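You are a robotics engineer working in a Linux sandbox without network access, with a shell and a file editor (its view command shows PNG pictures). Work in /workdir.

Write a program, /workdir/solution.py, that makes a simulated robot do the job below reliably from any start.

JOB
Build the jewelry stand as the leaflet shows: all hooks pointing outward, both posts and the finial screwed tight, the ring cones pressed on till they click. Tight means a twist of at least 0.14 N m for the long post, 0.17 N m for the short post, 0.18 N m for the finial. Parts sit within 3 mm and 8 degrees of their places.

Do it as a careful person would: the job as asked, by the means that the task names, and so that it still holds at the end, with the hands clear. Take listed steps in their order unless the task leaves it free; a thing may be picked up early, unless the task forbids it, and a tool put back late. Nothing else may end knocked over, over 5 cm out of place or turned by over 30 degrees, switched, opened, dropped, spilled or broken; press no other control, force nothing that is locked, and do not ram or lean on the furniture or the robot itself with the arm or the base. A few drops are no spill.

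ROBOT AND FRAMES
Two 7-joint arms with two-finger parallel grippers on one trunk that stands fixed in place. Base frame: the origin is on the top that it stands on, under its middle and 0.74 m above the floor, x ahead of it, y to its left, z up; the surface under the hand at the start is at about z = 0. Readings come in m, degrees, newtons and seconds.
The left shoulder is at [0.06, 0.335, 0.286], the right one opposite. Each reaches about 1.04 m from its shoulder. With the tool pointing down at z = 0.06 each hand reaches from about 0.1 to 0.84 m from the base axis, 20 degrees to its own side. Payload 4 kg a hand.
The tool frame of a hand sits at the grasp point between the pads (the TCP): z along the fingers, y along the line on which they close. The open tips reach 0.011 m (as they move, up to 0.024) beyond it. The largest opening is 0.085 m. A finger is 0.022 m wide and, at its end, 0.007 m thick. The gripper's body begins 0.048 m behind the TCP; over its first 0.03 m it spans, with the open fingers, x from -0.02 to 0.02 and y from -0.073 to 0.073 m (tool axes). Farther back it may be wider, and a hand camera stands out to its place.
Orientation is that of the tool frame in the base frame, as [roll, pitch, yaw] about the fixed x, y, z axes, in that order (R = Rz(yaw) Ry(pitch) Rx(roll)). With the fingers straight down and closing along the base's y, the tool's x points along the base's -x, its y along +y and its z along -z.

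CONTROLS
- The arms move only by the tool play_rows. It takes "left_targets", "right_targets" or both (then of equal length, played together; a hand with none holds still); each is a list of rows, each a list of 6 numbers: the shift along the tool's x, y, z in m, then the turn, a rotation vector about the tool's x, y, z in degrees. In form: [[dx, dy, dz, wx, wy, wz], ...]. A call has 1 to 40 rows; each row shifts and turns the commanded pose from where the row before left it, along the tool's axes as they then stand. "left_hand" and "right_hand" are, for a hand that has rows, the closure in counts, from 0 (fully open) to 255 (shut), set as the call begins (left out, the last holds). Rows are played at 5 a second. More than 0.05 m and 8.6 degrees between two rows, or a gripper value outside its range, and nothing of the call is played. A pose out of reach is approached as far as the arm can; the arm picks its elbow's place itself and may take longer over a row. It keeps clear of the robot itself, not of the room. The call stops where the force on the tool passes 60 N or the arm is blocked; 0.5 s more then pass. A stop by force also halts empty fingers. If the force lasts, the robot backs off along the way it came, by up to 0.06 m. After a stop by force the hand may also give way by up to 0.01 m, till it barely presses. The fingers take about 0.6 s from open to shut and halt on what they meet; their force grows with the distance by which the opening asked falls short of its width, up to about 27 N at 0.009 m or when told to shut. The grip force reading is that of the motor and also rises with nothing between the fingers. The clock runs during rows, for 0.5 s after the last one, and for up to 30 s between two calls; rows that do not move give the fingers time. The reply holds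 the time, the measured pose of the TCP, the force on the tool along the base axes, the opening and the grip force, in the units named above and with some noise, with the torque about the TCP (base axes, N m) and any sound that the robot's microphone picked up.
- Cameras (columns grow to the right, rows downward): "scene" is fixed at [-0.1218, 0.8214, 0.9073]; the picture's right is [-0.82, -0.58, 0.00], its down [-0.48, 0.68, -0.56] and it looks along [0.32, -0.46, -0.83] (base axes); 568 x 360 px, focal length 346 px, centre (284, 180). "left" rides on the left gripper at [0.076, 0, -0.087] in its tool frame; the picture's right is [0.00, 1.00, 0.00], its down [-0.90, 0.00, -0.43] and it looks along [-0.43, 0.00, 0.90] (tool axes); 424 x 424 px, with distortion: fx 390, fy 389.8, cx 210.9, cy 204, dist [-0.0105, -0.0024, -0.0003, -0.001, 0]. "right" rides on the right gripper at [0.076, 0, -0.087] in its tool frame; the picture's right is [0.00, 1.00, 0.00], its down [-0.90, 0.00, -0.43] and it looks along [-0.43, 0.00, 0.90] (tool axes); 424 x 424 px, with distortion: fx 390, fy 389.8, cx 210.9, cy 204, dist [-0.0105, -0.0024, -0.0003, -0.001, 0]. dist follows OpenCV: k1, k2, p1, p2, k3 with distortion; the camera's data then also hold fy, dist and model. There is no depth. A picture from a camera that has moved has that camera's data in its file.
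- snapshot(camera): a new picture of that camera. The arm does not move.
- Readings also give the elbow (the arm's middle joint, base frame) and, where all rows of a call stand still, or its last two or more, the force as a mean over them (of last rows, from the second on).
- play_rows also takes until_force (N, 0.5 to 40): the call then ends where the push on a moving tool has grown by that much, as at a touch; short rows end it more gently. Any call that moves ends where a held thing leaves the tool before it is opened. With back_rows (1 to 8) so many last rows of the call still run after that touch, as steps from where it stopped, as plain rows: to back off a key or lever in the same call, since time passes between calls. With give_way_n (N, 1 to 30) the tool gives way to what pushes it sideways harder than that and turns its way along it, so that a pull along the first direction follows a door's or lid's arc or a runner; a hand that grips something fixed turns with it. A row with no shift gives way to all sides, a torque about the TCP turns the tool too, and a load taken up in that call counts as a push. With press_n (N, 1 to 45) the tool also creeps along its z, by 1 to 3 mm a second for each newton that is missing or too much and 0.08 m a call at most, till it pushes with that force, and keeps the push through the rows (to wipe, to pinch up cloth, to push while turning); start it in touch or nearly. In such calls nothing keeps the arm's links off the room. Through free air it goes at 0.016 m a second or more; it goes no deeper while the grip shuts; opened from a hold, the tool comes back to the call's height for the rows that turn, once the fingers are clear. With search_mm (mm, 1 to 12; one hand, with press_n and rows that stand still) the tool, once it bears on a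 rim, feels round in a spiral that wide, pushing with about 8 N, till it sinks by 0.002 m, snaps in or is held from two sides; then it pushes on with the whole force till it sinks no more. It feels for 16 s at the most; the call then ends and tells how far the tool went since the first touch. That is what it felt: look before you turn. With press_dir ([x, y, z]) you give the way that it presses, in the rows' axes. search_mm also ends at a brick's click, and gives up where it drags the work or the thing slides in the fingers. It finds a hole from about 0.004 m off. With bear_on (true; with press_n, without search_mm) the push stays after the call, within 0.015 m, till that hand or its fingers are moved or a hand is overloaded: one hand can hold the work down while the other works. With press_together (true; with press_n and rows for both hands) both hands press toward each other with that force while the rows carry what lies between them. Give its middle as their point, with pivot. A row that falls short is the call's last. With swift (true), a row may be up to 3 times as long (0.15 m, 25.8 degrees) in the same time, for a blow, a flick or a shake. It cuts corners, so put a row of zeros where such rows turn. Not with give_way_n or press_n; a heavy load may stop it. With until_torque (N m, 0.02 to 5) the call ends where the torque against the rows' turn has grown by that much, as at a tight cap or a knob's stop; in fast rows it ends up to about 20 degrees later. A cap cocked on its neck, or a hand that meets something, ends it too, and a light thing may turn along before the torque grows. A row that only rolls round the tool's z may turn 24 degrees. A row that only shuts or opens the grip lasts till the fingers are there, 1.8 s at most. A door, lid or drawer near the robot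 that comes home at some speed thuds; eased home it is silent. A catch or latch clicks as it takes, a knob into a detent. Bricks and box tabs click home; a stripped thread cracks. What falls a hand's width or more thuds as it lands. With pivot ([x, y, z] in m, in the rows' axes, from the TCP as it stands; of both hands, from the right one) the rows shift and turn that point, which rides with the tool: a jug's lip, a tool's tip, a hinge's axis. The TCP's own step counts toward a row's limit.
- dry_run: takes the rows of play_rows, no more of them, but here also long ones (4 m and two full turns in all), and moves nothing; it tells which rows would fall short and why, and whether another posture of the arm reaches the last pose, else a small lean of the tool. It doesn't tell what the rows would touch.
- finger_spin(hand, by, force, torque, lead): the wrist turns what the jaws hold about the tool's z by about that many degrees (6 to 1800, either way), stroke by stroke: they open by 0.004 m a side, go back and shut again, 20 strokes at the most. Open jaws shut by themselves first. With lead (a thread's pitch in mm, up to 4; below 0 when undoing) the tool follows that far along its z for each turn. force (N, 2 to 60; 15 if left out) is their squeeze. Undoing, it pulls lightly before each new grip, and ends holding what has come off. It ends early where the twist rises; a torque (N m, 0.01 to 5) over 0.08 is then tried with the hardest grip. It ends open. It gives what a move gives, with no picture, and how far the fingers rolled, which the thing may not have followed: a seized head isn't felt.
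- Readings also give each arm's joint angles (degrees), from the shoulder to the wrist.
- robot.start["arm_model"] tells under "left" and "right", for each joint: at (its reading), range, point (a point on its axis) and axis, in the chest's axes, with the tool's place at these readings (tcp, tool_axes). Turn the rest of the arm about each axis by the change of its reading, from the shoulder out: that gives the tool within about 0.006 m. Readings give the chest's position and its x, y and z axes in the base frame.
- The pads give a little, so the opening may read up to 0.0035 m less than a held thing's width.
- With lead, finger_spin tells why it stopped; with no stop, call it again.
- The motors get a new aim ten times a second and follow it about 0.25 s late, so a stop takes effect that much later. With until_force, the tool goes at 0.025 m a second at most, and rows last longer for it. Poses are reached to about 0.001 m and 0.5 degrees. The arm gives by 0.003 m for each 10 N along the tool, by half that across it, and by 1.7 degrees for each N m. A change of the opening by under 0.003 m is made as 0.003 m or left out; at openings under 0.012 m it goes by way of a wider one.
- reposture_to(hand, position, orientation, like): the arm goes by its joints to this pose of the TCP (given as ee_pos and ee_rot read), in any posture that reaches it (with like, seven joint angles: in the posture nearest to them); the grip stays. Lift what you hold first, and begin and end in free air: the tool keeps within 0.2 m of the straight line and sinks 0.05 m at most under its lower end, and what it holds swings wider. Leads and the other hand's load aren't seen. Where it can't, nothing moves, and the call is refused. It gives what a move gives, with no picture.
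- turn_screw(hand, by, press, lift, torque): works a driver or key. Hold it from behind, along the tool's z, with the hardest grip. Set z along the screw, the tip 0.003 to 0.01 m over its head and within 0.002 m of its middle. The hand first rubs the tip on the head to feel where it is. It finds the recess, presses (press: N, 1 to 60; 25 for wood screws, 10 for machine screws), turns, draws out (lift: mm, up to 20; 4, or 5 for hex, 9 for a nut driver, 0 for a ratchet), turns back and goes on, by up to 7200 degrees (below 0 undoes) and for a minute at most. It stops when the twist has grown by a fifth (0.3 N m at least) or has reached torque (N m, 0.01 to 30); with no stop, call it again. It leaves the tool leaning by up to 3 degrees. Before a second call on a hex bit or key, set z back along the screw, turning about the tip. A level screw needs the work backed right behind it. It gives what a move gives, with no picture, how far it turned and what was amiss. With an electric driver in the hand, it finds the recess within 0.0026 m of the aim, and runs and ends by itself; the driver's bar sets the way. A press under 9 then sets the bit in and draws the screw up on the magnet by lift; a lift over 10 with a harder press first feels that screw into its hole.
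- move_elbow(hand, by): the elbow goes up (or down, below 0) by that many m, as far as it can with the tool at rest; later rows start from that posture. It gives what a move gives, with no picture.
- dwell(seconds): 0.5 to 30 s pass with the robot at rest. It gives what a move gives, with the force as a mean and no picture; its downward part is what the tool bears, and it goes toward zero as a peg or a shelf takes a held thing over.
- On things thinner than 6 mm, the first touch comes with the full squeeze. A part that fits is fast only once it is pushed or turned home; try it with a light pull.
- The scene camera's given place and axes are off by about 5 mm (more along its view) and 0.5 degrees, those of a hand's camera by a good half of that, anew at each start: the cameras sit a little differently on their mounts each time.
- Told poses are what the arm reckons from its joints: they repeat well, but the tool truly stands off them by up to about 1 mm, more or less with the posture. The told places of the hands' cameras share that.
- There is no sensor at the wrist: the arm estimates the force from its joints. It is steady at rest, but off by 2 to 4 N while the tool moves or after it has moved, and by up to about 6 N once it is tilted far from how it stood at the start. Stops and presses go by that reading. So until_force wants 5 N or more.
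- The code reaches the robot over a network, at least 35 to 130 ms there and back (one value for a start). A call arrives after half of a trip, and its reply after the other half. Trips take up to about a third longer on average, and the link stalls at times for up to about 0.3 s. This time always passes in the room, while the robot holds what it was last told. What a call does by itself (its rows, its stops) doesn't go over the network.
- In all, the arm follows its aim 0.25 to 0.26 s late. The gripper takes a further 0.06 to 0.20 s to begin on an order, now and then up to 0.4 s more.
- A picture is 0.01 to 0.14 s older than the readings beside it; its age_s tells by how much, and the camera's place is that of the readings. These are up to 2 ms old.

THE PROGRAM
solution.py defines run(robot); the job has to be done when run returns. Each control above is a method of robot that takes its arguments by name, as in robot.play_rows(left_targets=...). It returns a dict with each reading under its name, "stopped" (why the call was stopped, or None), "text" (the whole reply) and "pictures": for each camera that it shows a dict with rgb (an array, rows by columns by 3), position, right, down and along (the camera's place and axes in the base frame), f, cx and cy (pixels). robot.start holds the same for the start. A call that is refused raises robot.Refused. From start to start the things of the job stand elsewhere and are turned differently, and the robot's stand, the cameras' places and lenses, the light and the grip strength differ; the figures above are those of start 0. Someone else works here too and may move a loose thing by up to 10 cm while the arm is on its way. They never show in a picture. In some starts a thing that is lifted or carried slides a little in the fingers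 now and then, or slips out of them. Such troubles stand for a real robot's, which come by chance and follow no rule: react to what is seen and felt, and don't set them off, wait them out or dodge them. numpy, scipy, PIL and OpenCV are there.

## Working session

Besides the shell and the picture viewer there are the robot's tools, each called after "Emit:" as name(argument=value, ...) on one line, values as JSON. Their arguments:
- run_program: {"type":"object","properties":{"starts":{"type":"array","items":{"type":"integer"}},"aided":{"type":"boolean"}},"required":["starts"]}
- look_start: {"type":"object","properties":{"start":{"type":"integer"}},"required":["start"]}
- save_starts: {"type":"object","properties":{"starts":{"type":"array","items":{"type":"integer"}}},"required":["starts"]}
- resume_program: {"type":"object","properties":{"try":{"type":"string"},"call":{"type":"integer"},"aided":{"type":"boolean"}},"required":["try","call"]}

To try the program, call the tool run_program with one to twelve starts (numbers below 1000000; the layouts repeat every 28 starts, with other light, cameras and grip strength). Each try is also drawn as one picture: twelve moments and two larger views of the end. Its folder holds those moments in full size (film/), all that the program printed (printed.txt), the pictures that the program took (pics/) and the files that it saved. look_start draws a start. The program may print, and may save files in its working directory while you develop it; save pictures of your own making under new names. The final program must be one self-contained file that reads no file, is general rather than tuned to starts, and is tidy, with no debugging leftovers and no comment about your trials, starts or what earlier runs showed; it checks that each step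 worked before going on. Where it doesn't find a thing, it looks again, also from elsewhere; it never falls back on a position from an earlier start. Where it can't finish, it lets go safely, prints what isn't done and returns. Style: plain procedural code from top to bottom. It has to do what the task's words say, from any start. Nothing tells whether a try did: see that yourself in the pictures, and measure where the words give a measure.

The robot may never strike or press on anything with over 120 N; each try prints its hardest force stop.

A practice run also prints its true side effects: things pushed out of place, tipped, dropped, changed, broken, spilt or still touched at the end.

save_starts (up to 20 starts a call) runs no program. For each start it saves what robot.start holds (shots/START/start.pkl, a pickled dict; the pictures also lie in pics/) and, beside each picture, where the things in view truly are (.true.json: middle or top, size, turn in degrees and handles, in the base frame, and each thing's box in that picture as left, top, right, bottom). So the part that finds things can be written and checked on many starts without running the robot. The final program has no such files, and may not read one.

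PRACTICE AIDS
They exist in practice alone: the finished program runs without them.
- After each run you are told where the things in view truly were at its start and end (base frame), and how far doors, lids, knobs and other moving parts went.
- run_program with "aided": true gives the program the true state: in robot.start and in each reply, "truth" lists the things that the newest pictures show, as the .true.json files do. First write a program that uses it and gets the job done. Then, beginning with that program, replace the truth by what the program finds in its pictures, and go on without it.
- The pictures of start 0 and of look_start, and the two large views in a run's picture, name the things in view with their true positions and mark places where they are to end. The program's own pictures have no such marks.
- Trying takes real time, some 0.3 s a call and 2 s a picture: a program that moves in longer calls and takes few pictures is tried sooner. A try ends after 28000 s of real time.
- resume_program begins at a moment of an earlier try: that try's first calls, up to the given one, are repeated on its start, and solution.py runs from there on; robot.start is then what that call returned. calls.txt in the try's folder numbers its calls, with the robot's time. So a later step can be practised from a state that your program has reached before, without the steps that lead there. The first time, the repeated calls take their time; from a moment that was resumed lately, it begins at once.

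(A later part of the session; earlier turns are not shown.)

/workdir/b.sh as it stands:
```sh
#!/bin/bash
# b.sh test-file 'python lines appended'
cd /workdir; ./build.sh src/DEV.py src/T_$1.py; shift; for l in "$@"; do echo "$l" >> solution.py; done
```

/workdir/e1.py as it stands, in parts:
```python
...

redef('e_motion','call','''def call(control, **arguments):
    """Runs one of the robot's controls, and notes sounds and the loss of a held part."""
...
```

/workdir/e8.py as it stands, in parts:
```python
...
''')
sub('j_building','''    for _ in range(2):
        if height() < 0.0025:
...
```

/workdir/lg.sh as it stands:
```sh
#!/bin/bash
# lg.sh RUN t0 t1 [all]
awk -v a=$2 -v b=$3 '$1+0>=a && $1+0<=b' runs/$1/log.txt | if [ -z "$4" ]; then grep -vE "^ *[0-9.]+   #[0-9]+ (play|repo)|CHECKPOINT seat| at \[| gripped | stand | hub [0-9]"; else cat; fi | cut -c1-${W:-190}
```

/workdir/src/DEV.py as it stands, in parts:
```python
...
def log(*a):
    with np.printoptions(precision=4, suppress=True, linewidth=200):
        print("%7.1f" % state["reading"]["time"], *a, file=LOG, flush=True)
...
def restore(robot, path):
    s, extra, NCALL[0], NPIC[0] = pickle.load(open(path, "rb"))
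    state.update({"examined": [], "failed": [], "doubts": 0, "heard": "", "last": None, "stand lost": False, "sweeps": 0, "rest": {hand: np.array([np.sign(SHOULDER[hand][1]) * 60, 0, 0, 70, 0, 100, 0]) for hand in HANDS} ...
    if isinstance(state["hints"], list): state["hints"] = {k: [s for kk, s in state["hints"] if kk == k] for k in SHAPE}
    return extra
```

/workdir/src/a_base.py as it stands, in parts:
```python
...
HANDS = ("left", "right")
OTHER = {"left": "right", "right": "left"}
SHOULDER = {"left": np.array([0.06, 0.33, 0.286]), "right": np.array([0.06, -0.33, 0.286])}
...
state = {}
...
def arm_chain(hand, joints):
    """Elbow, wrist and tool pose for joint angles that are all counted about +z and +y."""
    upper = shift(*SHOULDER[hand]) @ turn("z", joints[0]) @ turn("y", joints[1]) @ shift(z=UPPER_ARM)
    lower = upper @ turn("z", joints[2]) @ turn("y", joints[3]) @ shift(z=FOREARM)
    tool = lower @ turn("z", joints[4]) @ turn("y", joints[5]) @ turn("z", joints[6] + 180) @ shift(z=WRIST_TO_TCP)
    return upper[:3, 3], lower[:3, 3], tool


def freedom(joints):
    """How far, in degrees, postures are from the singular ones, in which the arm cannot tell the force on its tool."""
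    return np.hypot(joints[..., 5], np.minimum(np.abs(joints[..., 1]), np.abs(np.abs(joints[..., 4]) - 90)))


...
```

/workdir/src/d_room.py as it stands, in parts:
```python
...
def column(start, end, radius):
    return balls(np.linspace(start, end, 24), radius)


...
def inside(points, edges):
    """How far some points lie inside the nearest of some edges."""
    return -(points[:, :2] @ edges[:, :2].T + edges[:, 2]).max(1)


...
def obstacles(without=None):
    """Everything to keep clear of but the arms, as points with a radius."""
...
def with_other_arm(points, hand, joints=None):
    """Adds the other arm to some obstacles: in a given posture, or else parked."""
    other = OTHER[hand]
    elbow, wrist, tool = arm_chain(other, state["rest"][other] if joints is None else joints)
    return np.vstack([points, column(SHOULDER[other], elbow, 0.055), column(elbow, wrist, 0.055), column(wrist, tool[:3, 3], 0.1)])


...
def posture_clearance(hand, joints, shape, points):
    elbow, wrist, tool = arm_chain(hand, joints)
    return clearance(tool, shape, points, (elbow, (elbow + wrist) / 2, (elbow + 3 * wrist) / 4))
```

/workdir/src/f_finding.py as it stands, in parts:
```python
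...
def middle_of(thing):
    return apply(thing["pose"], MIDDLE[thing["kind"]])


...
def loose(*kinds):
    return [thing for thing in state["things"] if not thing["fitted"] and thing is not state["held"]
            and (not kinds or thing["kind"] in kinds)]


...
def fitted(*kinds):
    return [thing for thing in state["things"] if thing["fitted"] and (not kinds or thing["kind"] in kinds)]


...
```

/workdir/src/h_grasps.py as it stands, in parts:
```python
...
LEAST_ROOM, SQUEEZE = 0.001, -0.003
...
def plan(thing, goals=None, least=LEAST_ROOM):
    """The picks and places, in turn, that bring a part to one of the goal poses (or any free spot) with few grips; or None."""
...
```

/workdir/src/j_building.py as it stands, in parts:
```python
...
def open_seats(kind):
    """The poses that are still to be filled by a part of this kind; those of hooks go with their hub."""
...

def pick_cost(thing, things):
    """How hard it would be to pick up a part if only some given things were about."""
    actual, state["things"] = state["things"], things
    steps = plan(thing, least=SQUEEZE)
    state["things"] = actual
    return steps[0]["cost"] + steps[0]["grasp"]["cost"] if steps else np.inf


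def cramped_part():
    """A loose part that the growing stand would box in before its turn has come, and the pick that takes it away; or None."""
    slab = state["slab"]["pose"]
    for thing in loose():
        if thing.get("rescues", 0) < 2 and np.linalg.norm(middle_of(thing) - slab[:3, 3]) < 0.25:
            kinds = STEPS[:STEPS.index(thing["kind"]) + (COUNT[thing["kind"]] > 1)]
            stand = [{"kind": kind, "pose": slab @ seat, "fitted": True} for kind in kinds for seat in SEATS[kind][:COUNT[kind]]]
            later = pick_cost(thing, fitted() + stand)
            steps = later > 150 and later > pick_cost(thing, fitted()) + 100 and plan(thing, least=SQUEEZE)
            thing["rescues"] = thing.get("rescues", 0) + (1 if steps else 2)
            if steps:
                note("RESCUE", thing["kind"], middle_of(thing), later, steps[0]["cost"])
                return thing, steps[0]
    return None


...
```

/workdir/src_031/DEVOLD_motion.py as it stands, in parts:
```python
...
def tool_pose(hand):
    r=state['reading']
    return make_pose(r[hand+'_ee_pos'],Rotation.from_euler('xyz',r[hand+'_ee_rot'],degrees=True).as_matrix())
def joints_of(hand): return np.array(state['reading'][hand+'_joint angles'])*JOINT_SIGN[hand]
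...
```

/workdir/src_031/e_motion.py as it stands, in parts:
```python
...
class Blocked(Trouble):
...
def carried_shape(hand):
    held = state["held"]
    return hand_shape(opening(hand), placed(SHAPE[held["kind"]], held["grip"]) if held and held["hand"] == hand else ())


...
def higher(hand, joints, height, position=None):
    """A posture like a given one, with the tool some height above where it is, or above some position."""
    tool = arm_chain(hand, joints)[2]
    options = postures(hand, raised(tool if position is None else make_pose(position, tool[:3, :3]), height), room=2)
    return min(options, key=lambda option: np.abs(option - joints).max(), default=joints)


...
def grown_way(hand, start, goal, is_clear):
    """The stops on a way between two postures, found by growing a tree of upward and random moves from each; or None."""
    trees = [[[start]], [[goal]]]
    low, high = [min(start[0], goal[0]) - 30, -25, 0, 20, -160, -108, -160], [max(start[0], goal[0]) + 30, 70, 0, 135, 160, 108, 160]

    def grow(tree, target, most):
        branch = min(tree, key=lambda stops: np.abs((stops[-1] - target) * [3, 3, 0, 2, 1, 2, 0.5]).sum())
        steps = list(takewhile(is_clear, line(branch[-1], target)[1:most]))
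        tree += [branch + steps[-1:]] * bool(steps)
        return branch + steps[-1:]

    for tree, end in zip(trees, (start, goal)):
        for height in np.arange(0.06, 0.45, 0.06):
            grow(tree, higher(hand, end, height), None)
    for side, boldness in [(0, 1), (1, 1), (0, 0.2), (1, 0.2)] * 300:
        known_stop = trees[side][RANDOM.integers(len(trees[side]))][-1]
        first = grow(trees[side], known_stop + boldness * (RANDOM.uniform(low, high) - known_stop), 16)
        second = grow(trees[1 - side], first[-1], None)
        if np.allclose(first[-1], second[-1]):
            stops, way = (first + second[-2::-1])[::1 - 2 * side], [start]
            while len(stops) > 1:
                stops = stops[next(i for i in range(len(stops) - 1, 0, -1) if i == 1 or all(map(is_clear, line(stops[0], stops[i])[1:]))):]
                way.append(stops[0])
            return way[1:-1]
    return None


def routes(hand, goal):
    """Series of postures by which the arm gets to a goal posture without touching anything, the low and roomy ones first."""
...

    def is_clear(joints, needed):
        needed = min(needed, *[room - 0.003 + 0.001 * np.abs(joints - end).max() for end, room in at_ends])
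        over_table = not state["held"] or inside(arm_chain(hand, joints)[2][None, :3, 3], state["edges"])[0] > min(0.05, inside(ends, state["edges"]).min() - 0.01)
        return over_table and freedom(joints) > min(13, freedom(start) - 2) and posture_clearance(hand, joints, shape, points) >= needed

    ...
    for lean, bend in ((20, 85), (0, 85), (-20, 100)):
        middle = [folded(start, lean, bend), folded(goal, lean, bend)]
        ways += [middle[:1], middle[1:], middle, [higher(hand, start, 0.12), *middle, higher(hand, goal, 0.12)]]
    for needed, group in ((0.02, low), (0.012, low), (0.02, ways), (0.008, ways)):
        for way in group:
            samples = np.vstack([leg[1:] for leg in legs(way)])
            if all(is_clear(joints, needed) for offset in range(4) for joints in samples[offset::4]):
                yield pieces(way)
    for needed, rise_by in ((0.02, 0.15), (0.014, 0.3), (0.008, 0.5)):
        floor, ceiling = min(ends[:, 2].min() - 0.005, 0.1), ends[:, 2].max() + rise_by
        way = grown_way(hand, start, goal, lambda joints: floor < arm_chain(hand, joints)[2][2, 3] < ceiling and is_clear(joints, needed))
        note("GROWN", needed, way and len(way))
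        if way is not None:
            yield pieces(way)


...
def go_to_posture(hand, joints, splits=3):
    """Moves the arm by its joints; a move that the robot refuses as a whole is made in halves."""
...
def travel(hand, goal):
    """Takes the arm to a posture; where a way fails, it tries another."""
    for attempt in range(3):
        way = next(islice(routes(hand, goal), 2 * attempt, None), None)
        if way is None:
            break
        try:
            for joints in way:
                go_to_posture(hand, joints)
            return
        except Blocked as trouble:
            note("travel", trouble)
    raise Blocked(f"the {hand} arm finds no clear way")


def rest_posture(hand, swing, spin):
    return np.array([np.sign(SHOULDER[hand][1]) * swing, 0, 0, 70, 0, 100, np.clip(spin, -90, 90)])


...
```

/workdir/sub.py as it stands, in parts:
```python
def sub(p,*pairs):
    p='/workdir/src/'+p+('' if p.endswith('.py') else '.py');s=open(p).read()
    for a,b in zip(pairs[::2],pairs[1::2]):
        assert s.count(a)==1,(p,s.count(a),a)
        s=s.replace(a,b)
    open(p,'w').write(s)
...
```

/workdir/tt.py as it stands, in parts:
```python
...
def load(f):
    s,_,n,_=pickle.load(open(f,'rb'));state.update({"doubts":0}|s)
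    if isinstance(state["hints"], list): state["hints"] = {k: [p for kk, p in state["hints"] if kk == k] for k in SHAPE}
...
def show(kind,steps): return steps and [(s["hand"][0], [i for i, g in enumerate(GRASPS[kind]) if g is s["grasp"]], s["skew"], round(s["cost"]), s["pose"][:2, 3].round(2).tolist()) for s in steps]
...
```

```bash
cd /workdir && grep -h "REFUSED" runs/03[129]*/log.txt | sed 's/.*refused: //' | cut -c1-80 | sort | uniq -c; grep -H "would meet the robot" runs/0[23]*/log.txt | cut -c1-120; grep -H "finds no clear" runs/03[0129]*/log.txt | cut -c1-100; ./lg.sh 039_start1018 1400 1460 | cut -c1-170| head -30
```

```text
    430 it found no way there; nothing moved
runs/021_start2/log.txt:  404.9   #201 play_r r {'hand': 100} [0.1523, -0.3421, 0.0756] F [0.6, 1.1, 2.3] w 0.0524  ["ri
runs/021_start2/log.txt:  406.4   #202 play_r r {'uforce': 10} [0.1521, -0.3419, 0.0656] F [-0.3, 2.6, 4.5] w 0.0524  ["
runs/023_start2/log.txt:  420.1   #205 play_r r {'hand': 100} [0.1525, -0.3433, 0.0767] F [0.1, -0.5, 1.2] w 0.0521  ["r
runs/032_start74/log.txt:  135.0   #54 play_r r {'hand': 151} [0.1622, -0.2766, 0.0797] F [0.1, 0.7, 0.5] w 0.0344  ["ri
runs/030_start23/log.txt: 1394.2 TROUBLE the left arm finds no clear way
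runs/030_start23/log.txt: 1825.7 TROUBLE the left arm finds no clear way
runs/030_start23/log.txt: 1866.2 TROUBLE the left arm finds no clear way
runs/030_start26/log.txt:  910.8 TROUBLE the left arm finds no clear way
runs/030_start26/log.txt: 1462.5 TROUBLE the left arm finds no clear way
runs/030_start26/log.txt: 1479.8 TROUBLE the left arm finds no clear way
runs/030_start26/log.txt: 1789.0 TROUBLE the right arm finds no clear way
runs/030_start27/log.txt: 1395.5 TROUBLE the left arm finds no clear way
runs/030_start46/log.txt:  914.0 TROUBLE the left arm finds no clear way
runs/030_start46/log.txt: 1134.0 TROUBLE the right arm finds no clear way
runs/030_start46/log.txt: 1134.0 TROUBLE the right arm finds no clear way
runs/030_start46/log.txt: 1134.0 TROUBLE the right arm finds no clear way
runs/030_start46/log.txt: 1134.0 TROUBLE the right arm finds no clear way
runs/030_start46/log.txt: 1134.0 TROUBLE the right arm finds no clear way
runs/030_start46/log.txt: 1134.0 TROUBLE the right arm finds no clear way
runs/030_start46/log.txt: 1134.0 TROUBLE the right arm finds no clear way
runs/030_start46/log.txt: 1134.0 TROUBLE the right arm finds no clear way
runs/030_start46/log.txt: 1134.0 TROUBLE the right arm finds no clear way
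runs/030_start46/log.txt: 1134.0 TROUBLE the right arm finds no clear way
runs/030_start46/log.txt: 1134.0 TROUBLE the right arm finds no clear way
runs/030_start46/log.txt: 1134.0 TROUBLE the right arm finds no clear way
runs/030_start46/log.txt: 1134.0 TROUBLE the right arm finds no clear way
runs/030_start46/log.txt: 1134.0 TROUBLE the right arm finds no clear way
runs/030_start46/log.txt: 1134.0 TROUBLE the right arm finds no clear way
runs/030_start46/log.txt: 1134.0 TROUBLE the right arm finds no clear way
runs/030_start46/log.txt: 1134.0 TROUBLE the right arm finds no clear way
runs/030_start46/log.txt: 1134.0 TROUBLE the right arm finds no clear way
runs/030_start47/log.txt:  409.0 TROUBLE the left arm finds no clear way
runs/030_start47/log.txt:  425.1 TROUBLE the left arm finds no clear way
runs/030_start47/log.txt:  434.7 TROUBLE the left arm finds no clear way
runs/030_start47/log.txt:  472.9 TROUBLE the left arm finds no clear way
runs/030_start47/log.txt: 1615.6 TROUBLE the right arm finds no clear way
runs/030_start47/log.txt: 1767.3 TROUBLE the left arm finds no clear way
runs/030_start47/log.txt: 1767.3 TROUBLE the left arm finds no clear way
runs/030_start47/log.txt: 1767.3 TROUBLE the left arm finds no clear way
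runs/030_start47/log.txt: 1767.3 TROUBLE the left arm finds no clear way
runs/030_start47/log.txt: 1767.3 TROUBLE the left arm finds no clear way
runs/030_start47/log.txt: 1767.3 TROUBLE the left arm finds no clear way
runs/030_start47/log.txt: 1767.3 TROUBLE the left arm finds no clear way
runs/030_start47/log.txt: 1767.3 TROUBLE the left arm finds no clear way
runs/030_start47/log.txt: 1767.3 TROUBLE the left arm finds no clear way
runs/030_start47/log.txt: 1767.3 TROUBLE the left arm finds no clear way
runs/030_start47/log.txt: 1767.3 TROUBLE the left arm finds no clear way
runs/030_start47/log.txt: 1767.3 TROUBLE the left arm finds no clear way
runs/030_start47/log.txt: 1767.3 TROUBLE the left arm finds no clear way
runs/030_start47/log.txt: 1767.3 TROUBLE the left arm finds no clear way
runs/030_start47/log.txt: 1767.3 TROUBLE the left arm finds no clear way
runs/030_start47/log.txt: 1767.3 TROUBLE the left arm finds no clear way
runs/030_start48/log.txt: 1712.1 TROUBLE the right arm finds no clear way
runs/030_start53/log.txt:  190.3 TROUBLE the right arm finds no clear way
runs/030_start53/log.txt:  332.5 TROUBLE the right arm finds no clear way
runs/030_start53/log.txt:  332.5 TROUBLE the right arm finds no clear way
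runs/030_start53/log.txt:  332.5 TROUBLE the right arm finds no clear way
runs/030_start53/log.txt:  332.5 TROUBLE the right arm finds no clear way
runs/030_start53/log.txt:  332.5 TROUBLE the right arm finds no clear way
runs/030_start53/log.txt:  332.5 TROUBLE the right arm finds no clear way
runs/030_start53/log.txt:  332.5 TROUBLE the right arm finds no clear way
runs/030_start53/log.txt: 1687.6 TROUBLE the right arm finds no clear way
runs/030_start53/log.txt: 1687.6 TROUBLE the right arm finds no clear way
runs/030_start53/log.txt: 1687.6 TROUBLE the right arm finds no clear way
runs/030_start53/log.txt: 1687.6 TROUBLE the right arm finds no clear way
runs/030_start53/log.txt: 1687.6 TROUBLE the right arm finds no clear way
runs/030_start53/log.txt: 1687.6 TROUBLE the right arm finds no clear way
runs/030_start53/log.txt: 1687.6 TROUBLE the right arm finds no clear way
runs/030_start53/log.txt: 1687.6 TROUBLE the right arm finds no clear way
runs/030_start53/log.txt: 1687.6 TROUBLE the right arm finds no clear way
runs/031_start57/log.txt:  955.1 TROUBLE the left arm finds no clear way
runs/031_start57/log.txt:  989.8 TROUBLE the left arm finds no clear way
runs/031_start59/log.txt: 1002.4 TROUBLE the left arm finds no clear way
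runs/031_start60/log.txt: 1980.6 TROUBLE the right arm finds no clear way
runs/031_start60/log.txt: 3123.4 TROUBLE the right arm finds no clear way
runs/031_start62/log.txt:  214.6 TROUBLE the left arm finds no clear way
runs/031_start62/log.txt:  687.9 TROUBLE the right arm finds no clear way
runs/031_start62/log.txt:  930.7 TROUBLE the left arm finds no clear way
runs/031_start75/log.txt:  422.3 TROUBLE the left arm finds no clear way
runs/031_start75/log.txt:  442.1 TROUBLE the left arm finds no clear way
runs/031_start75/log.txt:  448.3 TROUBLE the left arm finds no clear way
runs/031_start75/log.txt: 1792.0 TROUBLE the right arm finds no clear way
runs/031_start75/log.txt: 1800.8 TROUBLE the right arm finds no clear way
runs/031_start75/log.txt: 1818.5 TROUBLE the right arm finds no clear way
runs/032_start66/log.txt: 1516.2 TROUBLE the left arm finds no clear way
runs/032_start67/log.txt:  960.7 TROUBLE the left arm finds no clear way
runs/032_start68/log.txt:  287.1 TROUBLE the right arm finds no clear way
runs/032_start72/log.txt: 1678.2 TROUBLE the right arm finds no clear way
runs/039_start1018/log.txt: 1437.8 TROUBLE the left arm finds no clear way
runs/039_start1018/log.txt: 1437.8 TROUBLE the left arm finds no clear way
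runs/039_start1018/log.txt: 1437.8 TROUBLE the left arm finds no clear way
runs/039_start1018/log.txt: 1437.8 TROUBLE the left arm finds no clear way
runs/039_start1018/log.txt: 1437.8 TROUBLE the left arm finds no clear way
runs/039_start1018/log.txt: 1437.8 TROUBLE the left arm finds no clear way
runs/039_start1018/log.txt: 1437.8 TROUBLE the left arm finds no clear way
runs/039_start1018/log.txt: 1437.8 TROUBLE the left arm finds no clear way
runs/039_start1018/log.txt: 1437.8 TROUBLE the left arm finds no clear way
runs/039_start1018/log.txt: 1437.8 TROUBLE the left arm finds no clear way
runs/039_start1018/log.txt: 1437.8 TROUBLE the left arm finds no clear way
runs/039_start1018/log.txt: 1437.8 TROUBLE the left arm finds no clear way
runs/039_start1018/log.txt: 1437.8 TROUBLE the left arm finds no clear way
runs/039_start1018/log.txt: 1437.8 TROUBLE the left arm finds no clear way
runs/039_start1018/log.txt: 1437.8 TROUBLE the left arm finds no clear way
runs/039_start1018/log.txt: 1437.8 TROUBLE the left arm finds no clear way
runs/039_start1018/log.txt: 1437.8 TROUBLE the left arm finds no clear way
runs/039_start1018/log.txt: 1437.8 TROUBLE the left arm finds no clear way
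runs/039_start1018/log.txt: 1437.8 TROUBLE the left arm finds no clear way
runs/039_start1018/log.txt: 1437.8 TROUBLE the left arm finds no clear way
runs/039_start1018/log.txt: 1437.8 TROUBLE the left arm finds no clear way
runs/039_start1018/log.txt: 1437.8 TROUBLE the left arm finds no clear way
runs/039_start1018/log.txt: 1437.8 TROUBLE the left arm finds no clear way
runs/039_start1018/log.txt: 1857.4 TROUBLE the right arm finds no clear way
runs/039_start1018/log.txt: 2252.0 TROUBLE the right arm finds no clear way
 1404.7   #533 picture 92 left
 1404.7 CHECKPOINT short hook 533
 1404.7 PLAN short hook [('l', [1], 0, 0, [-0.01, 0.25]), ('l', [1], 0, 169, [0.24, -0.04])]
 1404.7 GROWN 0.02 None
 1404.7 GROWN 0.014 3
 1429.8   #538 picture 93 left
 1429.8 spot short hook 0.7607 1.0 [-0.0131  0.2534  0.0069]
 1437.8 CHECKPOINT short hook 542
 1437.8 GROWN 0.02 None
 1437.8 GROWN 0.014 None
 1437.8 GROWN 0.008 None
 1437.8 TROUBLE the left arm finds no clear way
 1437.8 CHECKPOINT short hook 542
 1437.8 GROWN 0.02 None
 1437.8 GROWN 0.014 None
 1437.8 GROWN 0.008 None
 1437.8 TROUBLE the left arm finds no clear way
 1437.8 CHECKPOINT short hook 542
 1437.8 GROWN 0.02 None
 1437.8 GROWN 0.014 None
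 1437.8 GROWN 0.008 None
 1437.8 TROUBLE the left arm finds no clear way
 1437.8 CHECKPOINT short hook 542
 1437.8 GROWN 0.02 None
 1437.8 GROWN 0.014 None
 1437.8 GROWN 0.008 None
 1437.8 TROUBLE the left arm finds no clear way
 1437.8 CHECKPOINT short hook 542
 1437.8 GROWN 0.02 None
 1437.8 GROWN 0.014 None
```

```bash
cd /workdir && ./lg.sh 039_start1018 1404 1530 all | grep -v "GROWN.*None\|CHECKPOINT\|no clear way" | cut -c1-170| head -50; cat > t71.py <<'E'
exec(open('tt.py').read())
load('runs/039_start1018/c0542.pkl')
h='left'; print(joints_of(h), state['held']['kind'], len(state['failed']))
shape,points=carried_shape(h), with_other_arm(obstacles(), h, joints_of(OTHER[h]))
s=joints_of(h)
print(posture_clearance(h,s,shape,points), freedom(s), tool_pose(h), inside(tool_pose(h)[None,:3,3],state['edges']))
for ht in (0.03,0.06,0.12,0.18,0.24,0.3):
    j=higher(h,s,ht); print(ht,j.round(),posture_clearance(h,j,shape,points),freedom(j))
for d in range(-40,130,10):
    j=s+[d,0,0,0,0,0,0]; print(d,round(posture_clearance(h,j,shape,points),3),end=' | ')
E
python t71.py
```

```text
 1404.7   #532 play_r l {'hand': 0} [0.2403, 0.0017, 0.2491] F [0.3, 0.5, -1.5] w 0.0851  
 1404.7   #533 picture 92 left
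 1404.7 hub 0.8715 1.0 [0.0003 0.0001 0.0001] 0.1857
 1404.7 stand 0.8146 [-0.      0.      0.0002] -0.0822
 1404.7 hub 0.8692 1.0 [ 0.     -0.      0.0001] 0.0703
 1404.7 sits four-way hub 0.9087 stuck 0.9144 [-0.     -0.0001  0.0007] 0.8689
 1404.7 PLAN short hook [('l', [1], 0, 0, [-0.01, 0.25]), ('l', [1], 0, 169, [0.24, -0.04])]
 1404.7 GROWN 0.014 3
 1421.6   #534 repost l  [0.142, 0.0438, 0.5367] F [-0.3, 2.1, -1.8] w 0.0851 6.0 
 1424.5   #535 repost l  [-0.0863, 0.1294, 0.4102] F [0.5, 1.3, -0.4] w 0.0851 2.0 
 1428.1   #536 repost l  [-0.0687, 0.2008, 0.1767] F [0.2, 1.0, 0.0] w 0.0851 3.0 
 1429.8   #537 repost l  [-0.0336, 0.2338, 0.0859] F [0.8, 0.6, -0.2] w 0.0851 2.0 
 1429.8   #538 picture 93 left
 1429.8 spot short hook 0.7607 1.0 [-0.0131  0.2534  0.0069]
 1432.5   #539 play_r l {'hand': 183} [-0.0332, 0.2336, 0.055] F [0.7, 0.5, -0.6] w 0.0241  
 1434.7   #540 play_r l {'uforce': 10} [-0.0334, 0.2332, 0.0265] F [-0.2, -0.2, 0.1] w 0.0241  
 1435.9   #541 play_r l {'hand': 255} [-0.0335, 0.2332, 0.0263] F [-0.2, 0.0, 0.1] w 0.014  
 1435.9 gripped 0.014 0.014 [-0.0002  0.0001 -0.0006]
 1437.8   #542 play_r l  [-0.0334, 0.2333, 0.0866] F [0.6, -0.3, -0.9] w 0.014  
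 1437.8 GROWN 0.014 4
 1470.4   #543 repost l  [0.0403, 0.227, 0.2765] F [-0.6, 0.8, -1.4] w 0.014 7.0 
 1473.5   #544 repost l  [-0.0596, 0.2174, 0.3149] F [1.2, 0.9, -1.3] w 0.014 5.0 
 1473.5   REFUSED reposture_to [-0.01   0.229  0.283] [ 85.   7.   0. 122. -15.  93.  99.] from [144.  -6.  -5. 114.   7.  90. -51.] reposture_to was refused: it found no
 1478.2   #545 repost l  [-0.016, 0.2276, 0.2882] F [1.0, -0.8, -0.3] w 0.014 3.0 
 1482.7   #546 repost l  [-0.0099, 0.2293, 0.2826] F [1.0, 0.4, 0.7] w 0.014 2.0 
 1485.6   #547 repost l  [0.1613, -0.0527, 0.2189] F [0.4, 0.6, -1.3] w 0.014 1.0 
 1488.5   #548 repost l  [0.246, -0.3185, 0.3684] F [-0.1, 2.8, -3.1] w 0.014 1.0 
 1488.5   REFUSED reposture_to [ 0.36  -0.26   0.086] [ 51.  47.   0. 100.  79. -27. 132.] from [74. 19. -2. 98. 33.  8. 91.] reposture_to was refused: it found no way th
 1491.2   #549 repost l  [0.3389, -0.3223, 0.2416] F [0.2, 2.5, -1.4] w 0.014 1.0 
 1493.9   #550 repost l  [0.3601, -0.2598, 0.0864] F [-0.7, 1.8, -1.7] w 0.014 2.0 
 1493.9   #551 picture 94 left
 1493.9 grip short hook 0.7714 [ 0.0001 -0.      0.    ] 0.1457
 1497.3   #552 play_r l {'uforce': 8} [0.3596, -0.2608, 0.0299] F [-0.7, 0.9, -1.8] w 0.014  
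 1499.1   #553 play_r l {'uforce': 6} [0.3601, -0.2598, 0.0267] F [0.2, 1.0, 0.0] w 0.014  
 1500.2   #554 play_r l {'hand': 183} [0.3601, -0.2604, 0.0258] F [0.3, 0.8, -0.9] w 0.0241  
 1502.0   #555 play_r l  [0.3601, -0.2605, 0.0862] F [-0.5, 1.0, -3.1] w 0.0241  
 1502.0 PLAN short hook [('l', [0], 0, 30, [0.36, -0.29]), ('l', [0], 0, 129, [0.24, -0.04])]
 1512.3   #556 repost l  [0.3601, -0.2608, 0.0857] F [-0.6, 0.3, -1.5] w 0.0241 4.0 
 1513.7   #557 play_r l {'hand': 0} [0.3601, -0.2608, 0.0858] F [-0.5, 0.6, -1.5] w 0.0851  
 1513.7   #558 picture 95 left
 1513.7 spot short hook 0.7881 1.0 [ 0.3596 -0.2878  0.0069]
 1517.3   #559 play_r l {'hand': 183} [0.36, -0.2593, 0.0552] F [0.9, 1.4, -1.2] w 0.0245  
 1519.5   #560 play_r l {'uforce': 10} [0.3599, -0.2588, 0.026] F [0.9, 0.9, -1.1] w 0.0245  
 1520.8   #561 play_r l {'hand': 255} [0.3599, -0.2587, 0.0262] F [0.7, 0.9, -0.8] w 0.014  
 1520.8 gripped 0.014 0.014 [-0.0001  0.0001 -0.0009]
 1522.6   #562 play_r l  [0.3601, -0.2592, 0.0862] F [-0.9, 2.4, -2.7] w 0.014  
 1522.6   REFUSED reposture_to [ 0.335 -0.204  0.143] [ 71.  34.   0. 107.  72.  18. -83.] from [ 49.  48.  -3. 100.  80. -25. -47.] reposture_to was refused: it found no
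 1525.1   #563 repost l  [0.3485, -0.2429, 0.1021] F [0.5, 1.1, -3.7] w 0.014 3.0 
 1526.9   #564 repost l  [0.335, -0.2037, 0.1433] F [0.3, 1.5, -3.3] w 0.014 2.0 
[-132.7   39.9   -2.4  124.7    1.7   60.3   -1.6] short hook 23
0.02288079800723354 72.30560144276514 [[-0.5009 -0.7071  0.4991 -0.0334]
 [-0.5009  0.7071  0.4991  0.2333]
 [-0.7059  0.     -0.7083  0.0866]
 [ 0.      0.      0.      1.    ]] [0.0878]
0.03 [-134.   35.    0.  124.    0.   66.    0.] 0.02623201911042707 74.36932626570238
0.06 [-134.   31.    0.  123.    0.   71.    0.] 0.019561989752930383 77.37934984426133
0.12 [-134.   23.    0.  120.    0.   83.    0.] 0.009431335119768802 85.54579445105117
0.18 [-134.   16.    0.  115.    0.   94.    0.] -0.0037996901337807067 95.49287673418338
0.24 [-134.   11.    0.  108.    0.  106.    1.] -0.012692935551320127 106.18244958865215
0.3 [-133.   40.   -2.  125.    2.   60.   -2.] 0.02288079800723354 72.30560144276514
-40 0.03 | -30 0.03 | -20 0.03 | -10 0.03 | 0 0.023 | 10 -0.023 | 20 -0.072 | 30 -0.051 | 40 -0.018 | 50 0.003 | 60 0.0 | 70 -0.0 | 80 -0.0 | 90 -0.001 | 100 0.025 | 110 0.03 | 120 0.03 | 
```

```bash
cd /workdir && cat t56.py; for r in 039_start65 039_start1016 039_start1004 039_start1057 039_start1019 039_start1073; do echo == $r; tac runs/$r/log.txt | grep -m2 "finger " | tac | cut -c1-330 | sed 's/the fingers rolled//'; tac runs/$r/log.txt | grep -m1 ALIGN; done
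```

```text
# final truth of each run
import glob,pickle,sys,numpy as np
def wrap(d,p): return (d+p/2)%p-p/2
for d in sorted(sum([glob.glob(f'runs/{a}_*') for a in sys.argv[1:]],[])):
    T={}
    for f in sorted(glob.glob(d+'/v*.pkl'))[-6:]:
        for t in pickle.load(open(f,'rb'))['truth'] or []: T[t['name']]=t
    try: print(d[5:],wrap(T['six-way hub']['yaw']-T['marble slab']['yaw'],60),wrap(T['four-way hub']['yaw']-T['marble slab']['yaw'],90),end=' | ')
    except KeyError: pass
== 039_start65
 1920.9   #704 finger r {'by': 1100, 'torque': 0.1, 'lead': 1.25} [0.2904, -0.1488, 0.2049] F [-0.7, -0.7, 0.6] w 0.0393  ['fingers rolled: 362.0', 'strokes: 5', 'stopped: the twist at the wrist rose to the torque asked for']
 1932.7   #705 finger r {'by': 60, 'torque': 0.26} [0.2906, -0.1487, 0.205] F [-1.1, -0.2, -0.1] w 0.0396  ['fingers rolled: 2.0', 'strokes: 2', 'stopped: the twist at the wrist rose to the torque asked for']
 1668.5 ALIGN -0.2113
== 039_start1016
 1837.7   #646 finger r {'by': 1100, 'torque': 0.1, 'lead': 1.25} [0.2894, -0.2495, 0.2065] F [-1.5, 2.2, 0.3] w 0.0391  ['fingers rolled: 360.0', 'strokes: 5', 'stopped: the twist at the wrist rose to the torque asked for']
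 1849.5   #647 finger r {'by': 60, 'torque': 0.26} [0.2896, -0.2494, 0.2066] F [-1.7, -0.4, 3.0] w 0.0395  ['fingers rolled: 1.0', 'strokes: 2', 'stopped: the twist at the wrist rose to the torque asked for']
 1573.2 ALIGN 0.2197
== 039_start1004
 1912.6   #696 finger r {'by': 1100, 'torque': 0.1, 'lead': 1.25} [0.29, -0.35, 0.2053] F [-0.8, -1.2, -1.6] w 0.04  ['fingers rolled: 322.0', 'strokes: 4', 'stopped: the twist at the wrist rose to the torque asked for']
 1925.7   #697 finger r {'by': 60, 'torque': 0.26} [0.2901, -0.3498, 0.2051] F [0.0, -0.7, -1.3] w 0.0407  ['fingers rolled: 21.0', 'strokes: 2', 'stopped: the twist at the wrist rose to the torque asked for']
 1651.8 ALIGN -0.9815
== 039_start1057
 1961.5   #735 finger r {'by': 1100, 'torque': 0.1, 'lead': 1.25} [0.2145, -0.0656, 0.2059] F [2.2, 0.0, -0.9] w 0.0404  ['fingers rolled: 372.0', 'strokes: 5', 'stopped: the twist at the wrist rose to the torque asked for']
 1973.1   #736 finger r {'by': 60, 'torque': 0.26} [0.2147, -0.0654, 0.2058] F [1.8, 0.2, 0.1] w 0.0392  ['fingers rolled: 2.0', 'strokes: 2', 'stopped: the twist at the wrist rose to the torque asked for']
 1717.1 ALIGN -0.0374
== 039_start1019
 1855.6   #691 finger r {'by': 1100, 'torque': 0.1, 'lead': 1.25} [0.3084, -0.0549, 0.2057] F [-1.4, 1.8, 2.1] w 0.0391  ['fingers rolled: 363.0', 'strokes: 5', 'stopped: the twist at the wrist rose to the torque asked for']
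 1867.4   #692 finger r {'by': 60, 'torque': 0.26} [0.3087, -0.0546, 0.2057] F [-0.4, 2.5, -0.8] w 0.0391  ['fingers rolled: 2.0', 'strokes: 2', 'stopped: the twist at the wrist rose to the torque asked for']
 1606.2 ALIGN -0.7877
== 039_start1073
 1869.7   #678 finger r {'by': 1100, 'torque': 0.1, 'lead': 1.25} [0.2902, -0.1494, 0.2049] F [-1.9, -1.6, 2.1] w 0.0408  ['fingers rolled: 372.0', 'strokes: 5', 'stopped: the twist at the wrist rose to the torque asked for']
 1881.4   #679 finger r {'by': 60, 'torque': 0.26} [0.2903, -0.1495, 0.2048] F [-1.1, -1.3, 0.9] w 0.0405  ['fingers rolled: 1.0', 'strokes: 2', 'stopped: the twist at the wrist rose to the torque asked for']
 1620.1 ALIGN 0.0727
```

```bash
cd /workdir && cp -r src src_039 && cat sub.py && cat src/g_survey.py
```

```text
def sub(p,*pairs):
    p='/workdir/src/'+p+('' if p.endswith('.py') else '.py');s=open(p).read()
    for a,b in zip(pairs[::2],pairs[1::2]):
        assert s.count(a)==1,(p,s.count(a),a)
        s=s.replace(a,b)
    open(p,'w').write(s)
def redef(p,name,text):
    import re
    p='/workdir/src/'+p+('' if p.endswith('.py') else '.py');s=open(p).read()
    m=re.search(r'^def '+name+r'\(.*?(?=\n\n\n|\Z)',s,re.S|re.M);assert m,name
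    t=text.strip('\n')
    s=(s[:m.start()]+t+s[m.end():]) if t else (s[:m.start()].rstrip('\n')+s[m.end():])
    open(p,'w').write(s.rstrip('\n')+'\n')


# ---------------------------------------------------------------- surveying the table

def begin(robot):
    """Sets up what is known at the outset, and gives the first views."""
    state.update({
        "robot": robot, "reading": robot.start, "heard": "", "held": None, "parked": set(),
        "rest": {hand: rest_posture(hand, 60, 0) for hand in HANDS},
        "table tint": {}, "mount": {}, "mount error": {}, "lens": {},
        "table": FEET.data, "leaflet": np.zeros((0, 3)), "clutter": np.zeros(len(FINE_GRID), bool),
        "things": [], "slab": None, "stand lost": False, "last": None,
        "eyes": [], "examined": [], "failed": [], "hints": {kind: [] for kind in SHAPE}, "doubts": 0, "sweeps": 0,
    })
    views = [make_view("scene", robot.start["pictures"]["scene"])]
    for hand in HANDS:
        state["mount"][hand] = inverse(tool_pose(hand)) @ told_eye(robot.start["pictures"][hand])
        views.append(make_view(hand, robot.start["pictures"][hand], opening(hand)))
        state["lens"][hand] = views[-1]["lens"]
    for view in views:
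        widen_table(view)
    return views


def expected_view(hand, tool):
    return {"eye": tool @ state["mount"][hand], "lens": state["lens"][hand]}


def well_shown(view, points):
    pixels = project(view, points) - view["lens"][:2, 2]
    return (np.abs(pixels).max(1) < 165) & ((pixels[:, 1] < 50) | (np.abs(pixels[:, 0]) < 100))


def lookouts(attempt):
    """High postures all round a shoulder, from which the camera sees the table near it and far from it."""
    return [np.array([swing + 5 * attempt, lean + 6 * attempt, 0, bend - 6 * attempt, 0, 180 - lean - bend - tilt, 0])
            for swing in range(-135, 136, 15) for lean, bend, tilt in ((-28, 108, 12), (-22, 108, 36), (5, 78, 36))]


def sweep_table(earlier, attempt):
    """Takes pictures from above until they cover the table within reach; what was hidden gets a second picture."""
    cells, need, views = WITHIN_REACH, np.ones(len(WITHIN_REACH)), []
    for hand in HANDS:
        use(hand)
        open_jaws(hand)
        options, shape = lookouts(attempt), hand_shape(OPEN)
        while True:
            wanted = need * (inside(cells, state["edges"]) > 0.03) * (cells[:, 1] > -0.03 if hand == "left" else 1)
            points = with_other_arm(obstacles(), hand)
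            gains = [wanted[well_shown(expected_view(hand, arm_chain(hand, joints)[2]), cells)].sum()
                     * (posture_clearance(hand, joints, shape, points) > 0.02) for joints in options]
            if max(gains) < 30:
                break
            best = options.pop(np.argmax([gain / (150 + effort(hand, joints)) for gain, joints in zip(gains, options)]))
            try:
                travel(hand, best)
            except Trouble:
                continue
            views.append(look(hand))
            widen_table(views[-1])
            hidden = (pick_pixels(views[-1]["pale"], project(views[-1], cells)) > 0) & (need == 1)
            need = np.where(well_shown(views[-1], cells), 0.5 * hidden, need)
        if hand not in state["mount error"]:
            calibrate(hand, earlier + views)
    return views


def look_at(spot, distance, hands=HANDS, row=-0.05, along=(0, 0, 0)):
    """Takes a picture of a spot from a side that has not been used lately, or as nearly as it can along an axis.

    The row tells where in the picture the spot shall lie."""
    hands, options = [state["held"]["hand"]] if state["held"] else hands, []
    for hand in hands:
        aim = apply(state["mount"][hand], [0, row * distance, distance])
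        for yaw in range(0, 360, 20):
            for lean in (0, 12, -12, 24, -30):
                tool = shift(*spot) @ turn("z", yaw) @ turn("y", 180 + lean) @ shift(*-aim)
                eye = apply(tool, state["mount"][hand][:3, 3])
                stale = sum(np.linalg.norm(eye - earlier) < 0.4 * distance for earlier in state["eyes"][-6:])
                cost = 4 * abs(lean - 40 * max(row, 0)) + 300 * stale - 1000 * abs((eye - spot) @ along) / distance
                options += [(cost + effort(hand, joints), hand, joints, eye) for joints in postures(hand, tool)]
    points = {hand: with_other_arm(obstacles(), hand) for hand in hands}
    for _, hand, joints, eye in sorted(options, key=lambda option: option[0]):
        high = points[hand][points[hand][:, 2] > spot[2] + 0.06]
        blocked = (cKDTree(np.linspace(spot, eye, 20)).query(high[:, :3])[0] < high[:, 3] + 0.015).any()
        if not blocked and posture_clearance(hand, joints, OPEN_HAND, points[hand]) > 0.02:
            use(hand)
            travel(hand, joints)
            if not state["held"]:
                open_jaws(hand)
            state["eyes"].append(eye)
            return look(hand)
    raise Trouble("there is no place to look from")


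def examine(kind, spot):
    """Looks from two sides for a part that may lie askew or on something."""
    others = [thing for thing in state["things"] if thing["fitted"] or np.linalg.norm(middle_of(thing) - spot) > 0.025]
    seen = [(view, usable_pixels(view, others)) for view in [look_at(spot, 0.28) for _ in range(2)]]
    around = placed([lathe((0, 75), (40, 75))], shift(*spot[:2]))
    near, far = [(view[COLOUR[kind]] * silhouette(view, around) - 0.3).astype(np.float32) * free for view, free in seen]
    attitudes = [turn("y", pitch) @ turn("x", roll) for pitch in (0, 30, -30, 65, -65) for roll in range(0, 360, 45)]
    if kind in ROUND:
        attitudes = [turn("y", pitch) for pitch in range(0, 181, 15)]
    rests, view, fits = RESTS[kind] + [resting(kind, attitude) for attitude in attitudes], seen[0][0], []
    for _, pose in best_overlays(view, near, project(view, spot[None])[0], [(kind, rest) for rest in rests], 0, 0.6)[:16]:
        ray = view["eye"][:3, 3] - apply(pose, MIDDLE[kind])
        lifted = [shift(*ray * height / ray[2]) @ pose for height in np.arange(-0.008, 0.04, 0.004)]
        pose = max(lifted, key=lambda option: (far * silhouette(seen[1][0], placed(SHAPE[kind], option))).sum())
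        fits.append(fit_loose(kind, pose, (4, 4, 4, 10, 10, 10), *seen))
    pose, match, _ = max(fits, key=lambda result: result[1] * (result[2] > 0.5), default=(None, 0, 0))
    note("EXAMINED", kind, match, pose if pose is None else pose[:3, 2:].ravel())
    if match > 0.6 and right_metal(view, kind, silhouette(view, placed(SHAPE[kind], pose))):
        found = {"kind": kind, "pose": pose, "fitted": False, "match": match, "trust": CERTAIN}
        state["things"] = [thing for thing in state["things"] if thing["fitted"] or not same_place(thing, found)] + [found]


def calibrate(hand, views):
    """Finds out how a camera truly sits, from the outline of its own fingers against bare table."""
    cells = grid(0.02, 0)
    bare = sum(pick_pixels(bare_table(view), project(view, cells)) for view in views) > 0
    reach = np.linalg.norm(cells[:, :2] - SHOULDER[hand][:2], axis=1)
    room = cKDTree(cells[~bare]).query(cells)[0] - np.maximum(reach - 0.55, 0)
    for _ in range(3):
        spot = cells[np.argmax(room)]
        room[np.linalg.norm(cells - spot, axis=1) < 0.1] = -1
        sights, view = [], look_at(spot, 0.42, [hand], row=0.3)
        for width in (0.05, 0.015, None):
            view["eye"] = state["mount"][hand]
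            background = cv2.dilate(bare_table(view), disc(40))
            sights.append((view, "finger", pads(view["width"]), background & ~silhouette(view, finger_links(view["width"]))))
            if width:
                set_jaws(hand, width)
                view = look(hand)
        set_jaws(hand, OPEN)
        tool, match, _ = fit(sights, np.eye(4), (4, 4, 4, 0.2, 0.2, 0.2), state["mount"][hand], (20, 14, 8, 4, 3, 2))
        if match > 0.8:
            break
    state["mount error"][hand] = inverse(state["mount"][hand]) @ inverse(tool) @ state["mount"][hand]


def survey(views):
    """Finds the slab, the leaflet and the parts."""
    for attempt in range(3):
        views += sweep_table(views, attempt)
        for view in views:
            aim_view(view)
        pose = find_slab(views)
        if pose is not None:
            break
    else:
        raise Trouble("the slab is nowhere to be seen")
    state["slab"] = {"kind": "slab", "pose": pose, "fitted": True}
    state["things"].append(state["slab"])
    map_leaflet(views)
    for view in views:
        aim_view(view)
        update_things(view)
    check_doubtful_things()


def check_doubtful_things():
    """Takes a second look at parts that were poorly seen or of which there seem to be too many."""
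    for _ in range(8):
        surplus = [kind for kind in SHAPE if known(kind) > COUNT[kind]]
        doubtful = [thing for thing in loose() if thing.get("looks", 0) < 2 and (thing["trust"] < 0.6 or thing["kind"] in surplus)]
        if not doubtful:
            break
        thing = min(doubtful, key=lambda other: other["trust"])
        thing["looks"] = thing.get("looks", 0) + 1
        trust = thing["trust"]
        update_things(look_at(middle_of(thing), 0.36))
        if thing["trust"] == trust and thing["kind"] in surplus and trust < 0.6:
            forget(thing)
```

```bash
cd /workdir && python - <<'E'
from sub import *
sub('g_survey','''"rest": {hand: rest_posture(hand, 60, 0) for hand in HANDS},''','''"rest": {hand: rest_posture(hand, 60, 0) for hand in HANDS}, "trail": {hand: [] for hand in HANDS},''')
sub('e_motion',
'''found by growing a tree of upward and random moves from each; or None."""''','''found by growing a tree of retraced, upward and random moves from each; or None."""''',
'''    for tree, end in zip(trees, (start, goal)):
''','''    for stop in state["trail"][hand][:-9:-1]:
        grow(trees[0], stop, None)
    for tree, end in zip(trees, (start, goal)):
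''',
'''    def is_clear(joints, needed):
        needed = min(needed, *[room - 0.003 + 0.001 * np.abs(joints - end).max() for end, room in at_ends])
        over_table = not state["held"] or inside(arm_chain(hand, joints)[2][None, :3, 3], state["edges"])[0] > min(0.05, inside(ends, state["edges"]).min() - 0.01)
''','''    def is_clear(joints, needed, brim=0.05):
        needed = min(needed, *[room - 0.003 + 0.001 * np.abs(joints - end).max() for end, room in at_ends])
        over_table = not state["held"] or inside(arm_chain(hand, joints)[2][None, :3, 3], state["edges"])[0] > min(brim, inside(ends, state["edges"]).min() - 0.01)
''',
'''    for needed, rise_by in ((0.02, 0.15), (0.014, 0.3), (0.008, 0.5)):
        floor, ceiling = min(ends[:, 2].min() - 0.005, 0.1), ends[:, 2].max() + rise_by
        way = grown_way(hand, start, goal, lambda joints: floor < arm_chain(hand, joints)[2][2, 3] < ceiling and is_clear(joints, needed))
''','''    for needed, rise_by, brim in ((0.02, 0.15, 0.05), (0.014, 0.3, 0.03), (0.008, 0.5, -0.05)):
        floor, ceiling = min(ends[:, 2].min() - 0.005, 0.1), ends[:, 2].max() + rise_by
        way = grown_way(hand, start, goal, lambda joints: floor < arm_chain(hand, joints)[2][2, 3] < ceiling and is_clear(joints, needed, brim))
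''',
'''            for joints in way:
                go_to_posture(hand, joints)
''','''            for joints in way:
                state["trail"][hand].append(joints_of(hand))
                go_to_posture(hand, joints)
''')
sub('d_room','column(SHOULDER[other], elbow, 0.055)','column(SHOULDER[other], elbow, 0.07)')
sub('j_building','''def pick_cost(thing, things):''','''def pick_cost(thing, things, least=SQUEEZE):''',
'''    steps = plan(thing, least=SQUEEZE)
    state["things"] = actual''','''    steps = plan(thing, least=least)
    state["things"] = actual''',
'later = pick_cost(thing, fitted() + stand)','later = pick_cost(thing, fitted() + stand, LEAST_ROOM)')
sub('DEV','state.update({"examined": [],','state.update({"trail": {hand: [] for hand in HANDS}, "examined": [],')
E
sed -i 's/state.update({"doubts":0}|s)/state.update({"doubts":0,"trail":{h:[] for h in HANDS}}|s)/' tt.py
cat > t72.py <<'E'
exec(open('tt.py').read())
# rescues at the outset
for run in sorted(glob.glob('runs/039_*')+glob.glob('runs/032_*')+glob.glob('runs/031_*')):
    load(sorted(glob.glob(run+'/c*.pkl'))[0]); out=[];t=time.time()
    while c:=cramped_part():
        out.append((c[0]['kind'],middle_of(c[0])[:2].round(2).tolist(),round(c[1]['cost']+c[1]['grasp']['cost']),'L'*c[1]['grasp']['lengthwise'])); c[0]['rescues']=2
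    print(run[5:],open(run+'/log.txt').read().count('RESCUE'),out,round(time.time()-t))
E
python t72.py
```

```text
031_start56 0 [('six-way hub', [0.46, 0.27], 774, '')] 6
031_start57 1 [('long hook', [0.17, 0.24], 19, '')] 4
031_start58 1 [('cone', [0.15, -0.35], 1141, '')] 5
031_start59 0 [] 1
031_start60 1 [('short hook', [0.16, 0.35], 199, '')] 5
031_start61 0 [] 2
031_start62 0 [] 4
031_start63 1 [] 3
031_start75 0 [] 2
031_start76 2 [('short hook', [0.09, -0.05], 120, ''), ('finial', [0.12, -0.23], 4, '')] 4
032_start64 1 [('long hook', [0.17, -0.21], 20, '')] 6Traceback (most recent call last):
  File "/workdir/t72.py", line 5, in <module>
    while c:=cramped_part():
             ~~~~~~~~~~~~^^
  File "/workdir/src/j_building.py", line 275, in cramped_part
    slab = state["slab"]["pose"]
           ~~~~~~~~~~~~~^^^^^^^^
TypeError: 'NoneType' object is not subscriptable
```

```bash
cd /workdir && sed -i "s/for run in sorted(.*/for run in sorted(glob.glob('runs\/039_*')+glob.glob('runs\/032_start6[6-9]')+glob.glob('runs\/032_start7*')):/" t72.py && python t72.py; cat > t71.py <<'E'
exec(open('tt.py').read())
os.environ['V']='1'
load('runs/039_start1018/c0542.pkl')
h='left'; state['failed']=[]
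steps=plan(state['held'],open_seats('short hook')); print(show('short hook',steps))
t=time.time(); print(next(routes(h,steps[1]['joints']),None),time.time()-t)
E
python t71.py
```

```text
032_start66 1 [('finial', [0.11, 0.01], 355, '')] 5
032_start67 0 [] 2
032_start68 0 [] 2
032_start69 0 [] 2
032_start70 1 [('finial', [0.44, -0.19], 15, '')] 3
032_start71 0 [] 1
032_start72 0 [] 2
032_start73 1 [('long hook', [0.15, 0.37], 183, '')] 4
032_start74 2 [('short post', [0.15, -0.27], 123, '')] 4
032_start77 0 [] 2
039_start1004 3 [('short post', [0.41, -0.34], 17, ''), ('cone', [0.16, -0.41], 11, ''), ('finial', [0.16, -0.34], 120, '')] 5
039_start1009 1 [('long hook', [0.17, 0.24], 19, '')] 4
039_start1012 1 [('short hook', [0.15, 0.34], 187, '')] 5
039_start1016 1 [('long hook', [0.17, -0.21], 19, '')] 5
039_start1018 0 [('finial', [0.11, 0.02], 417, '')] 4
039_start1019 0 [('cone', [0.37, -0.29], 251, '')] 3
039_start1039 0 [] 1
039_start1057 0 [] 1
039_start1065 1 [('long hook', [0.17, 0.23], 19, '')] 4
039_start1071 0 [] 3
039_start1073 0 [] 3
039_start65 0 [] 3
[('l', [], 0, 0, [-0.01, 0.25]), ('l', [], 0, 162, [0.24, -0.04])]
GROWN 0.02 None
GROWN 0.014 None
GROWN 0.008 None
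None 24.9695987701416
```

```bash
cd /workdir && grep -E "^ *53[3-7]\b" runs/039_start1018/calls.txt | cut -c1-400; cat > t71.py <<'E'
exec(open('tt.py').read())
os.environ['V']='1'
load('runs/039_start1018/c0533.pkl')
h='left'
th=min(loose('short hook'),key=lambda t:t['pose'][0,3]); steps=plan(th,open_seats('short hook')); print(show('short hook',steps))
way=next(routes(h,steps[0]['joints'])); trail=[joints_of(h)]+way[:-1]; print(np.round(trail))
load('runs/039_start1018/c0542.pkl'); state['failed']=[]; state['trail'][h]=trail
steps=plan(state['held'],open_seats('short hook')); print(show('short hook',steps),steps[1]['joints'].round())
t=time.time(); print(np.round(next(routes(h,steps[1]['joints']),0)),time.time()-t)
E
python t71.py
```

```text
533 1404.8 s snapshot
534 1421.6 s reposture_to
535 1424.5 s reposture_to
536 1428.1 s reposture_to
537 1429.8 s reposture_to
[('l', [1], 0, 0, [-0.01, 0.25]), ('l', [1], 0, 169, [0.24, -0.04])]
GROWN 0.02 None
GROWN 0.014 3
[[ -59.   13.   -2.  103.    1.   64.   28.]
 [-129.  -22.    0.  103.   53.   93.   31.]
 [-137.  -21.    0.  106.    9.   79.   61.]
 [-140.   20.    0.  120.    3.   72.    5.]]
[('l', [], 0, 0, [-0.01, 0.25]), ('l', [], 0, 162, [0.24, -0.04])] [-41.  40.   0.  74. -29. 101. 142.]
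GROWN 0.02 None
GROWN 0.014 None
GROWN 0.008 3
[[-140.   20.    0.  120.    3.   72.    5.]
 [-137.  -21.    0.  106.    9.   79.   61.]
 [-104.  -22.    0.   98.   76.   52.   12.]
 [ -41.   40.    0.   74.  -29.  101.  142.]] 14.638465642929077
```

```bash
cd /workdir && ./b.sh a && python -c "import solution"
```

```text
2252 solution.py
```

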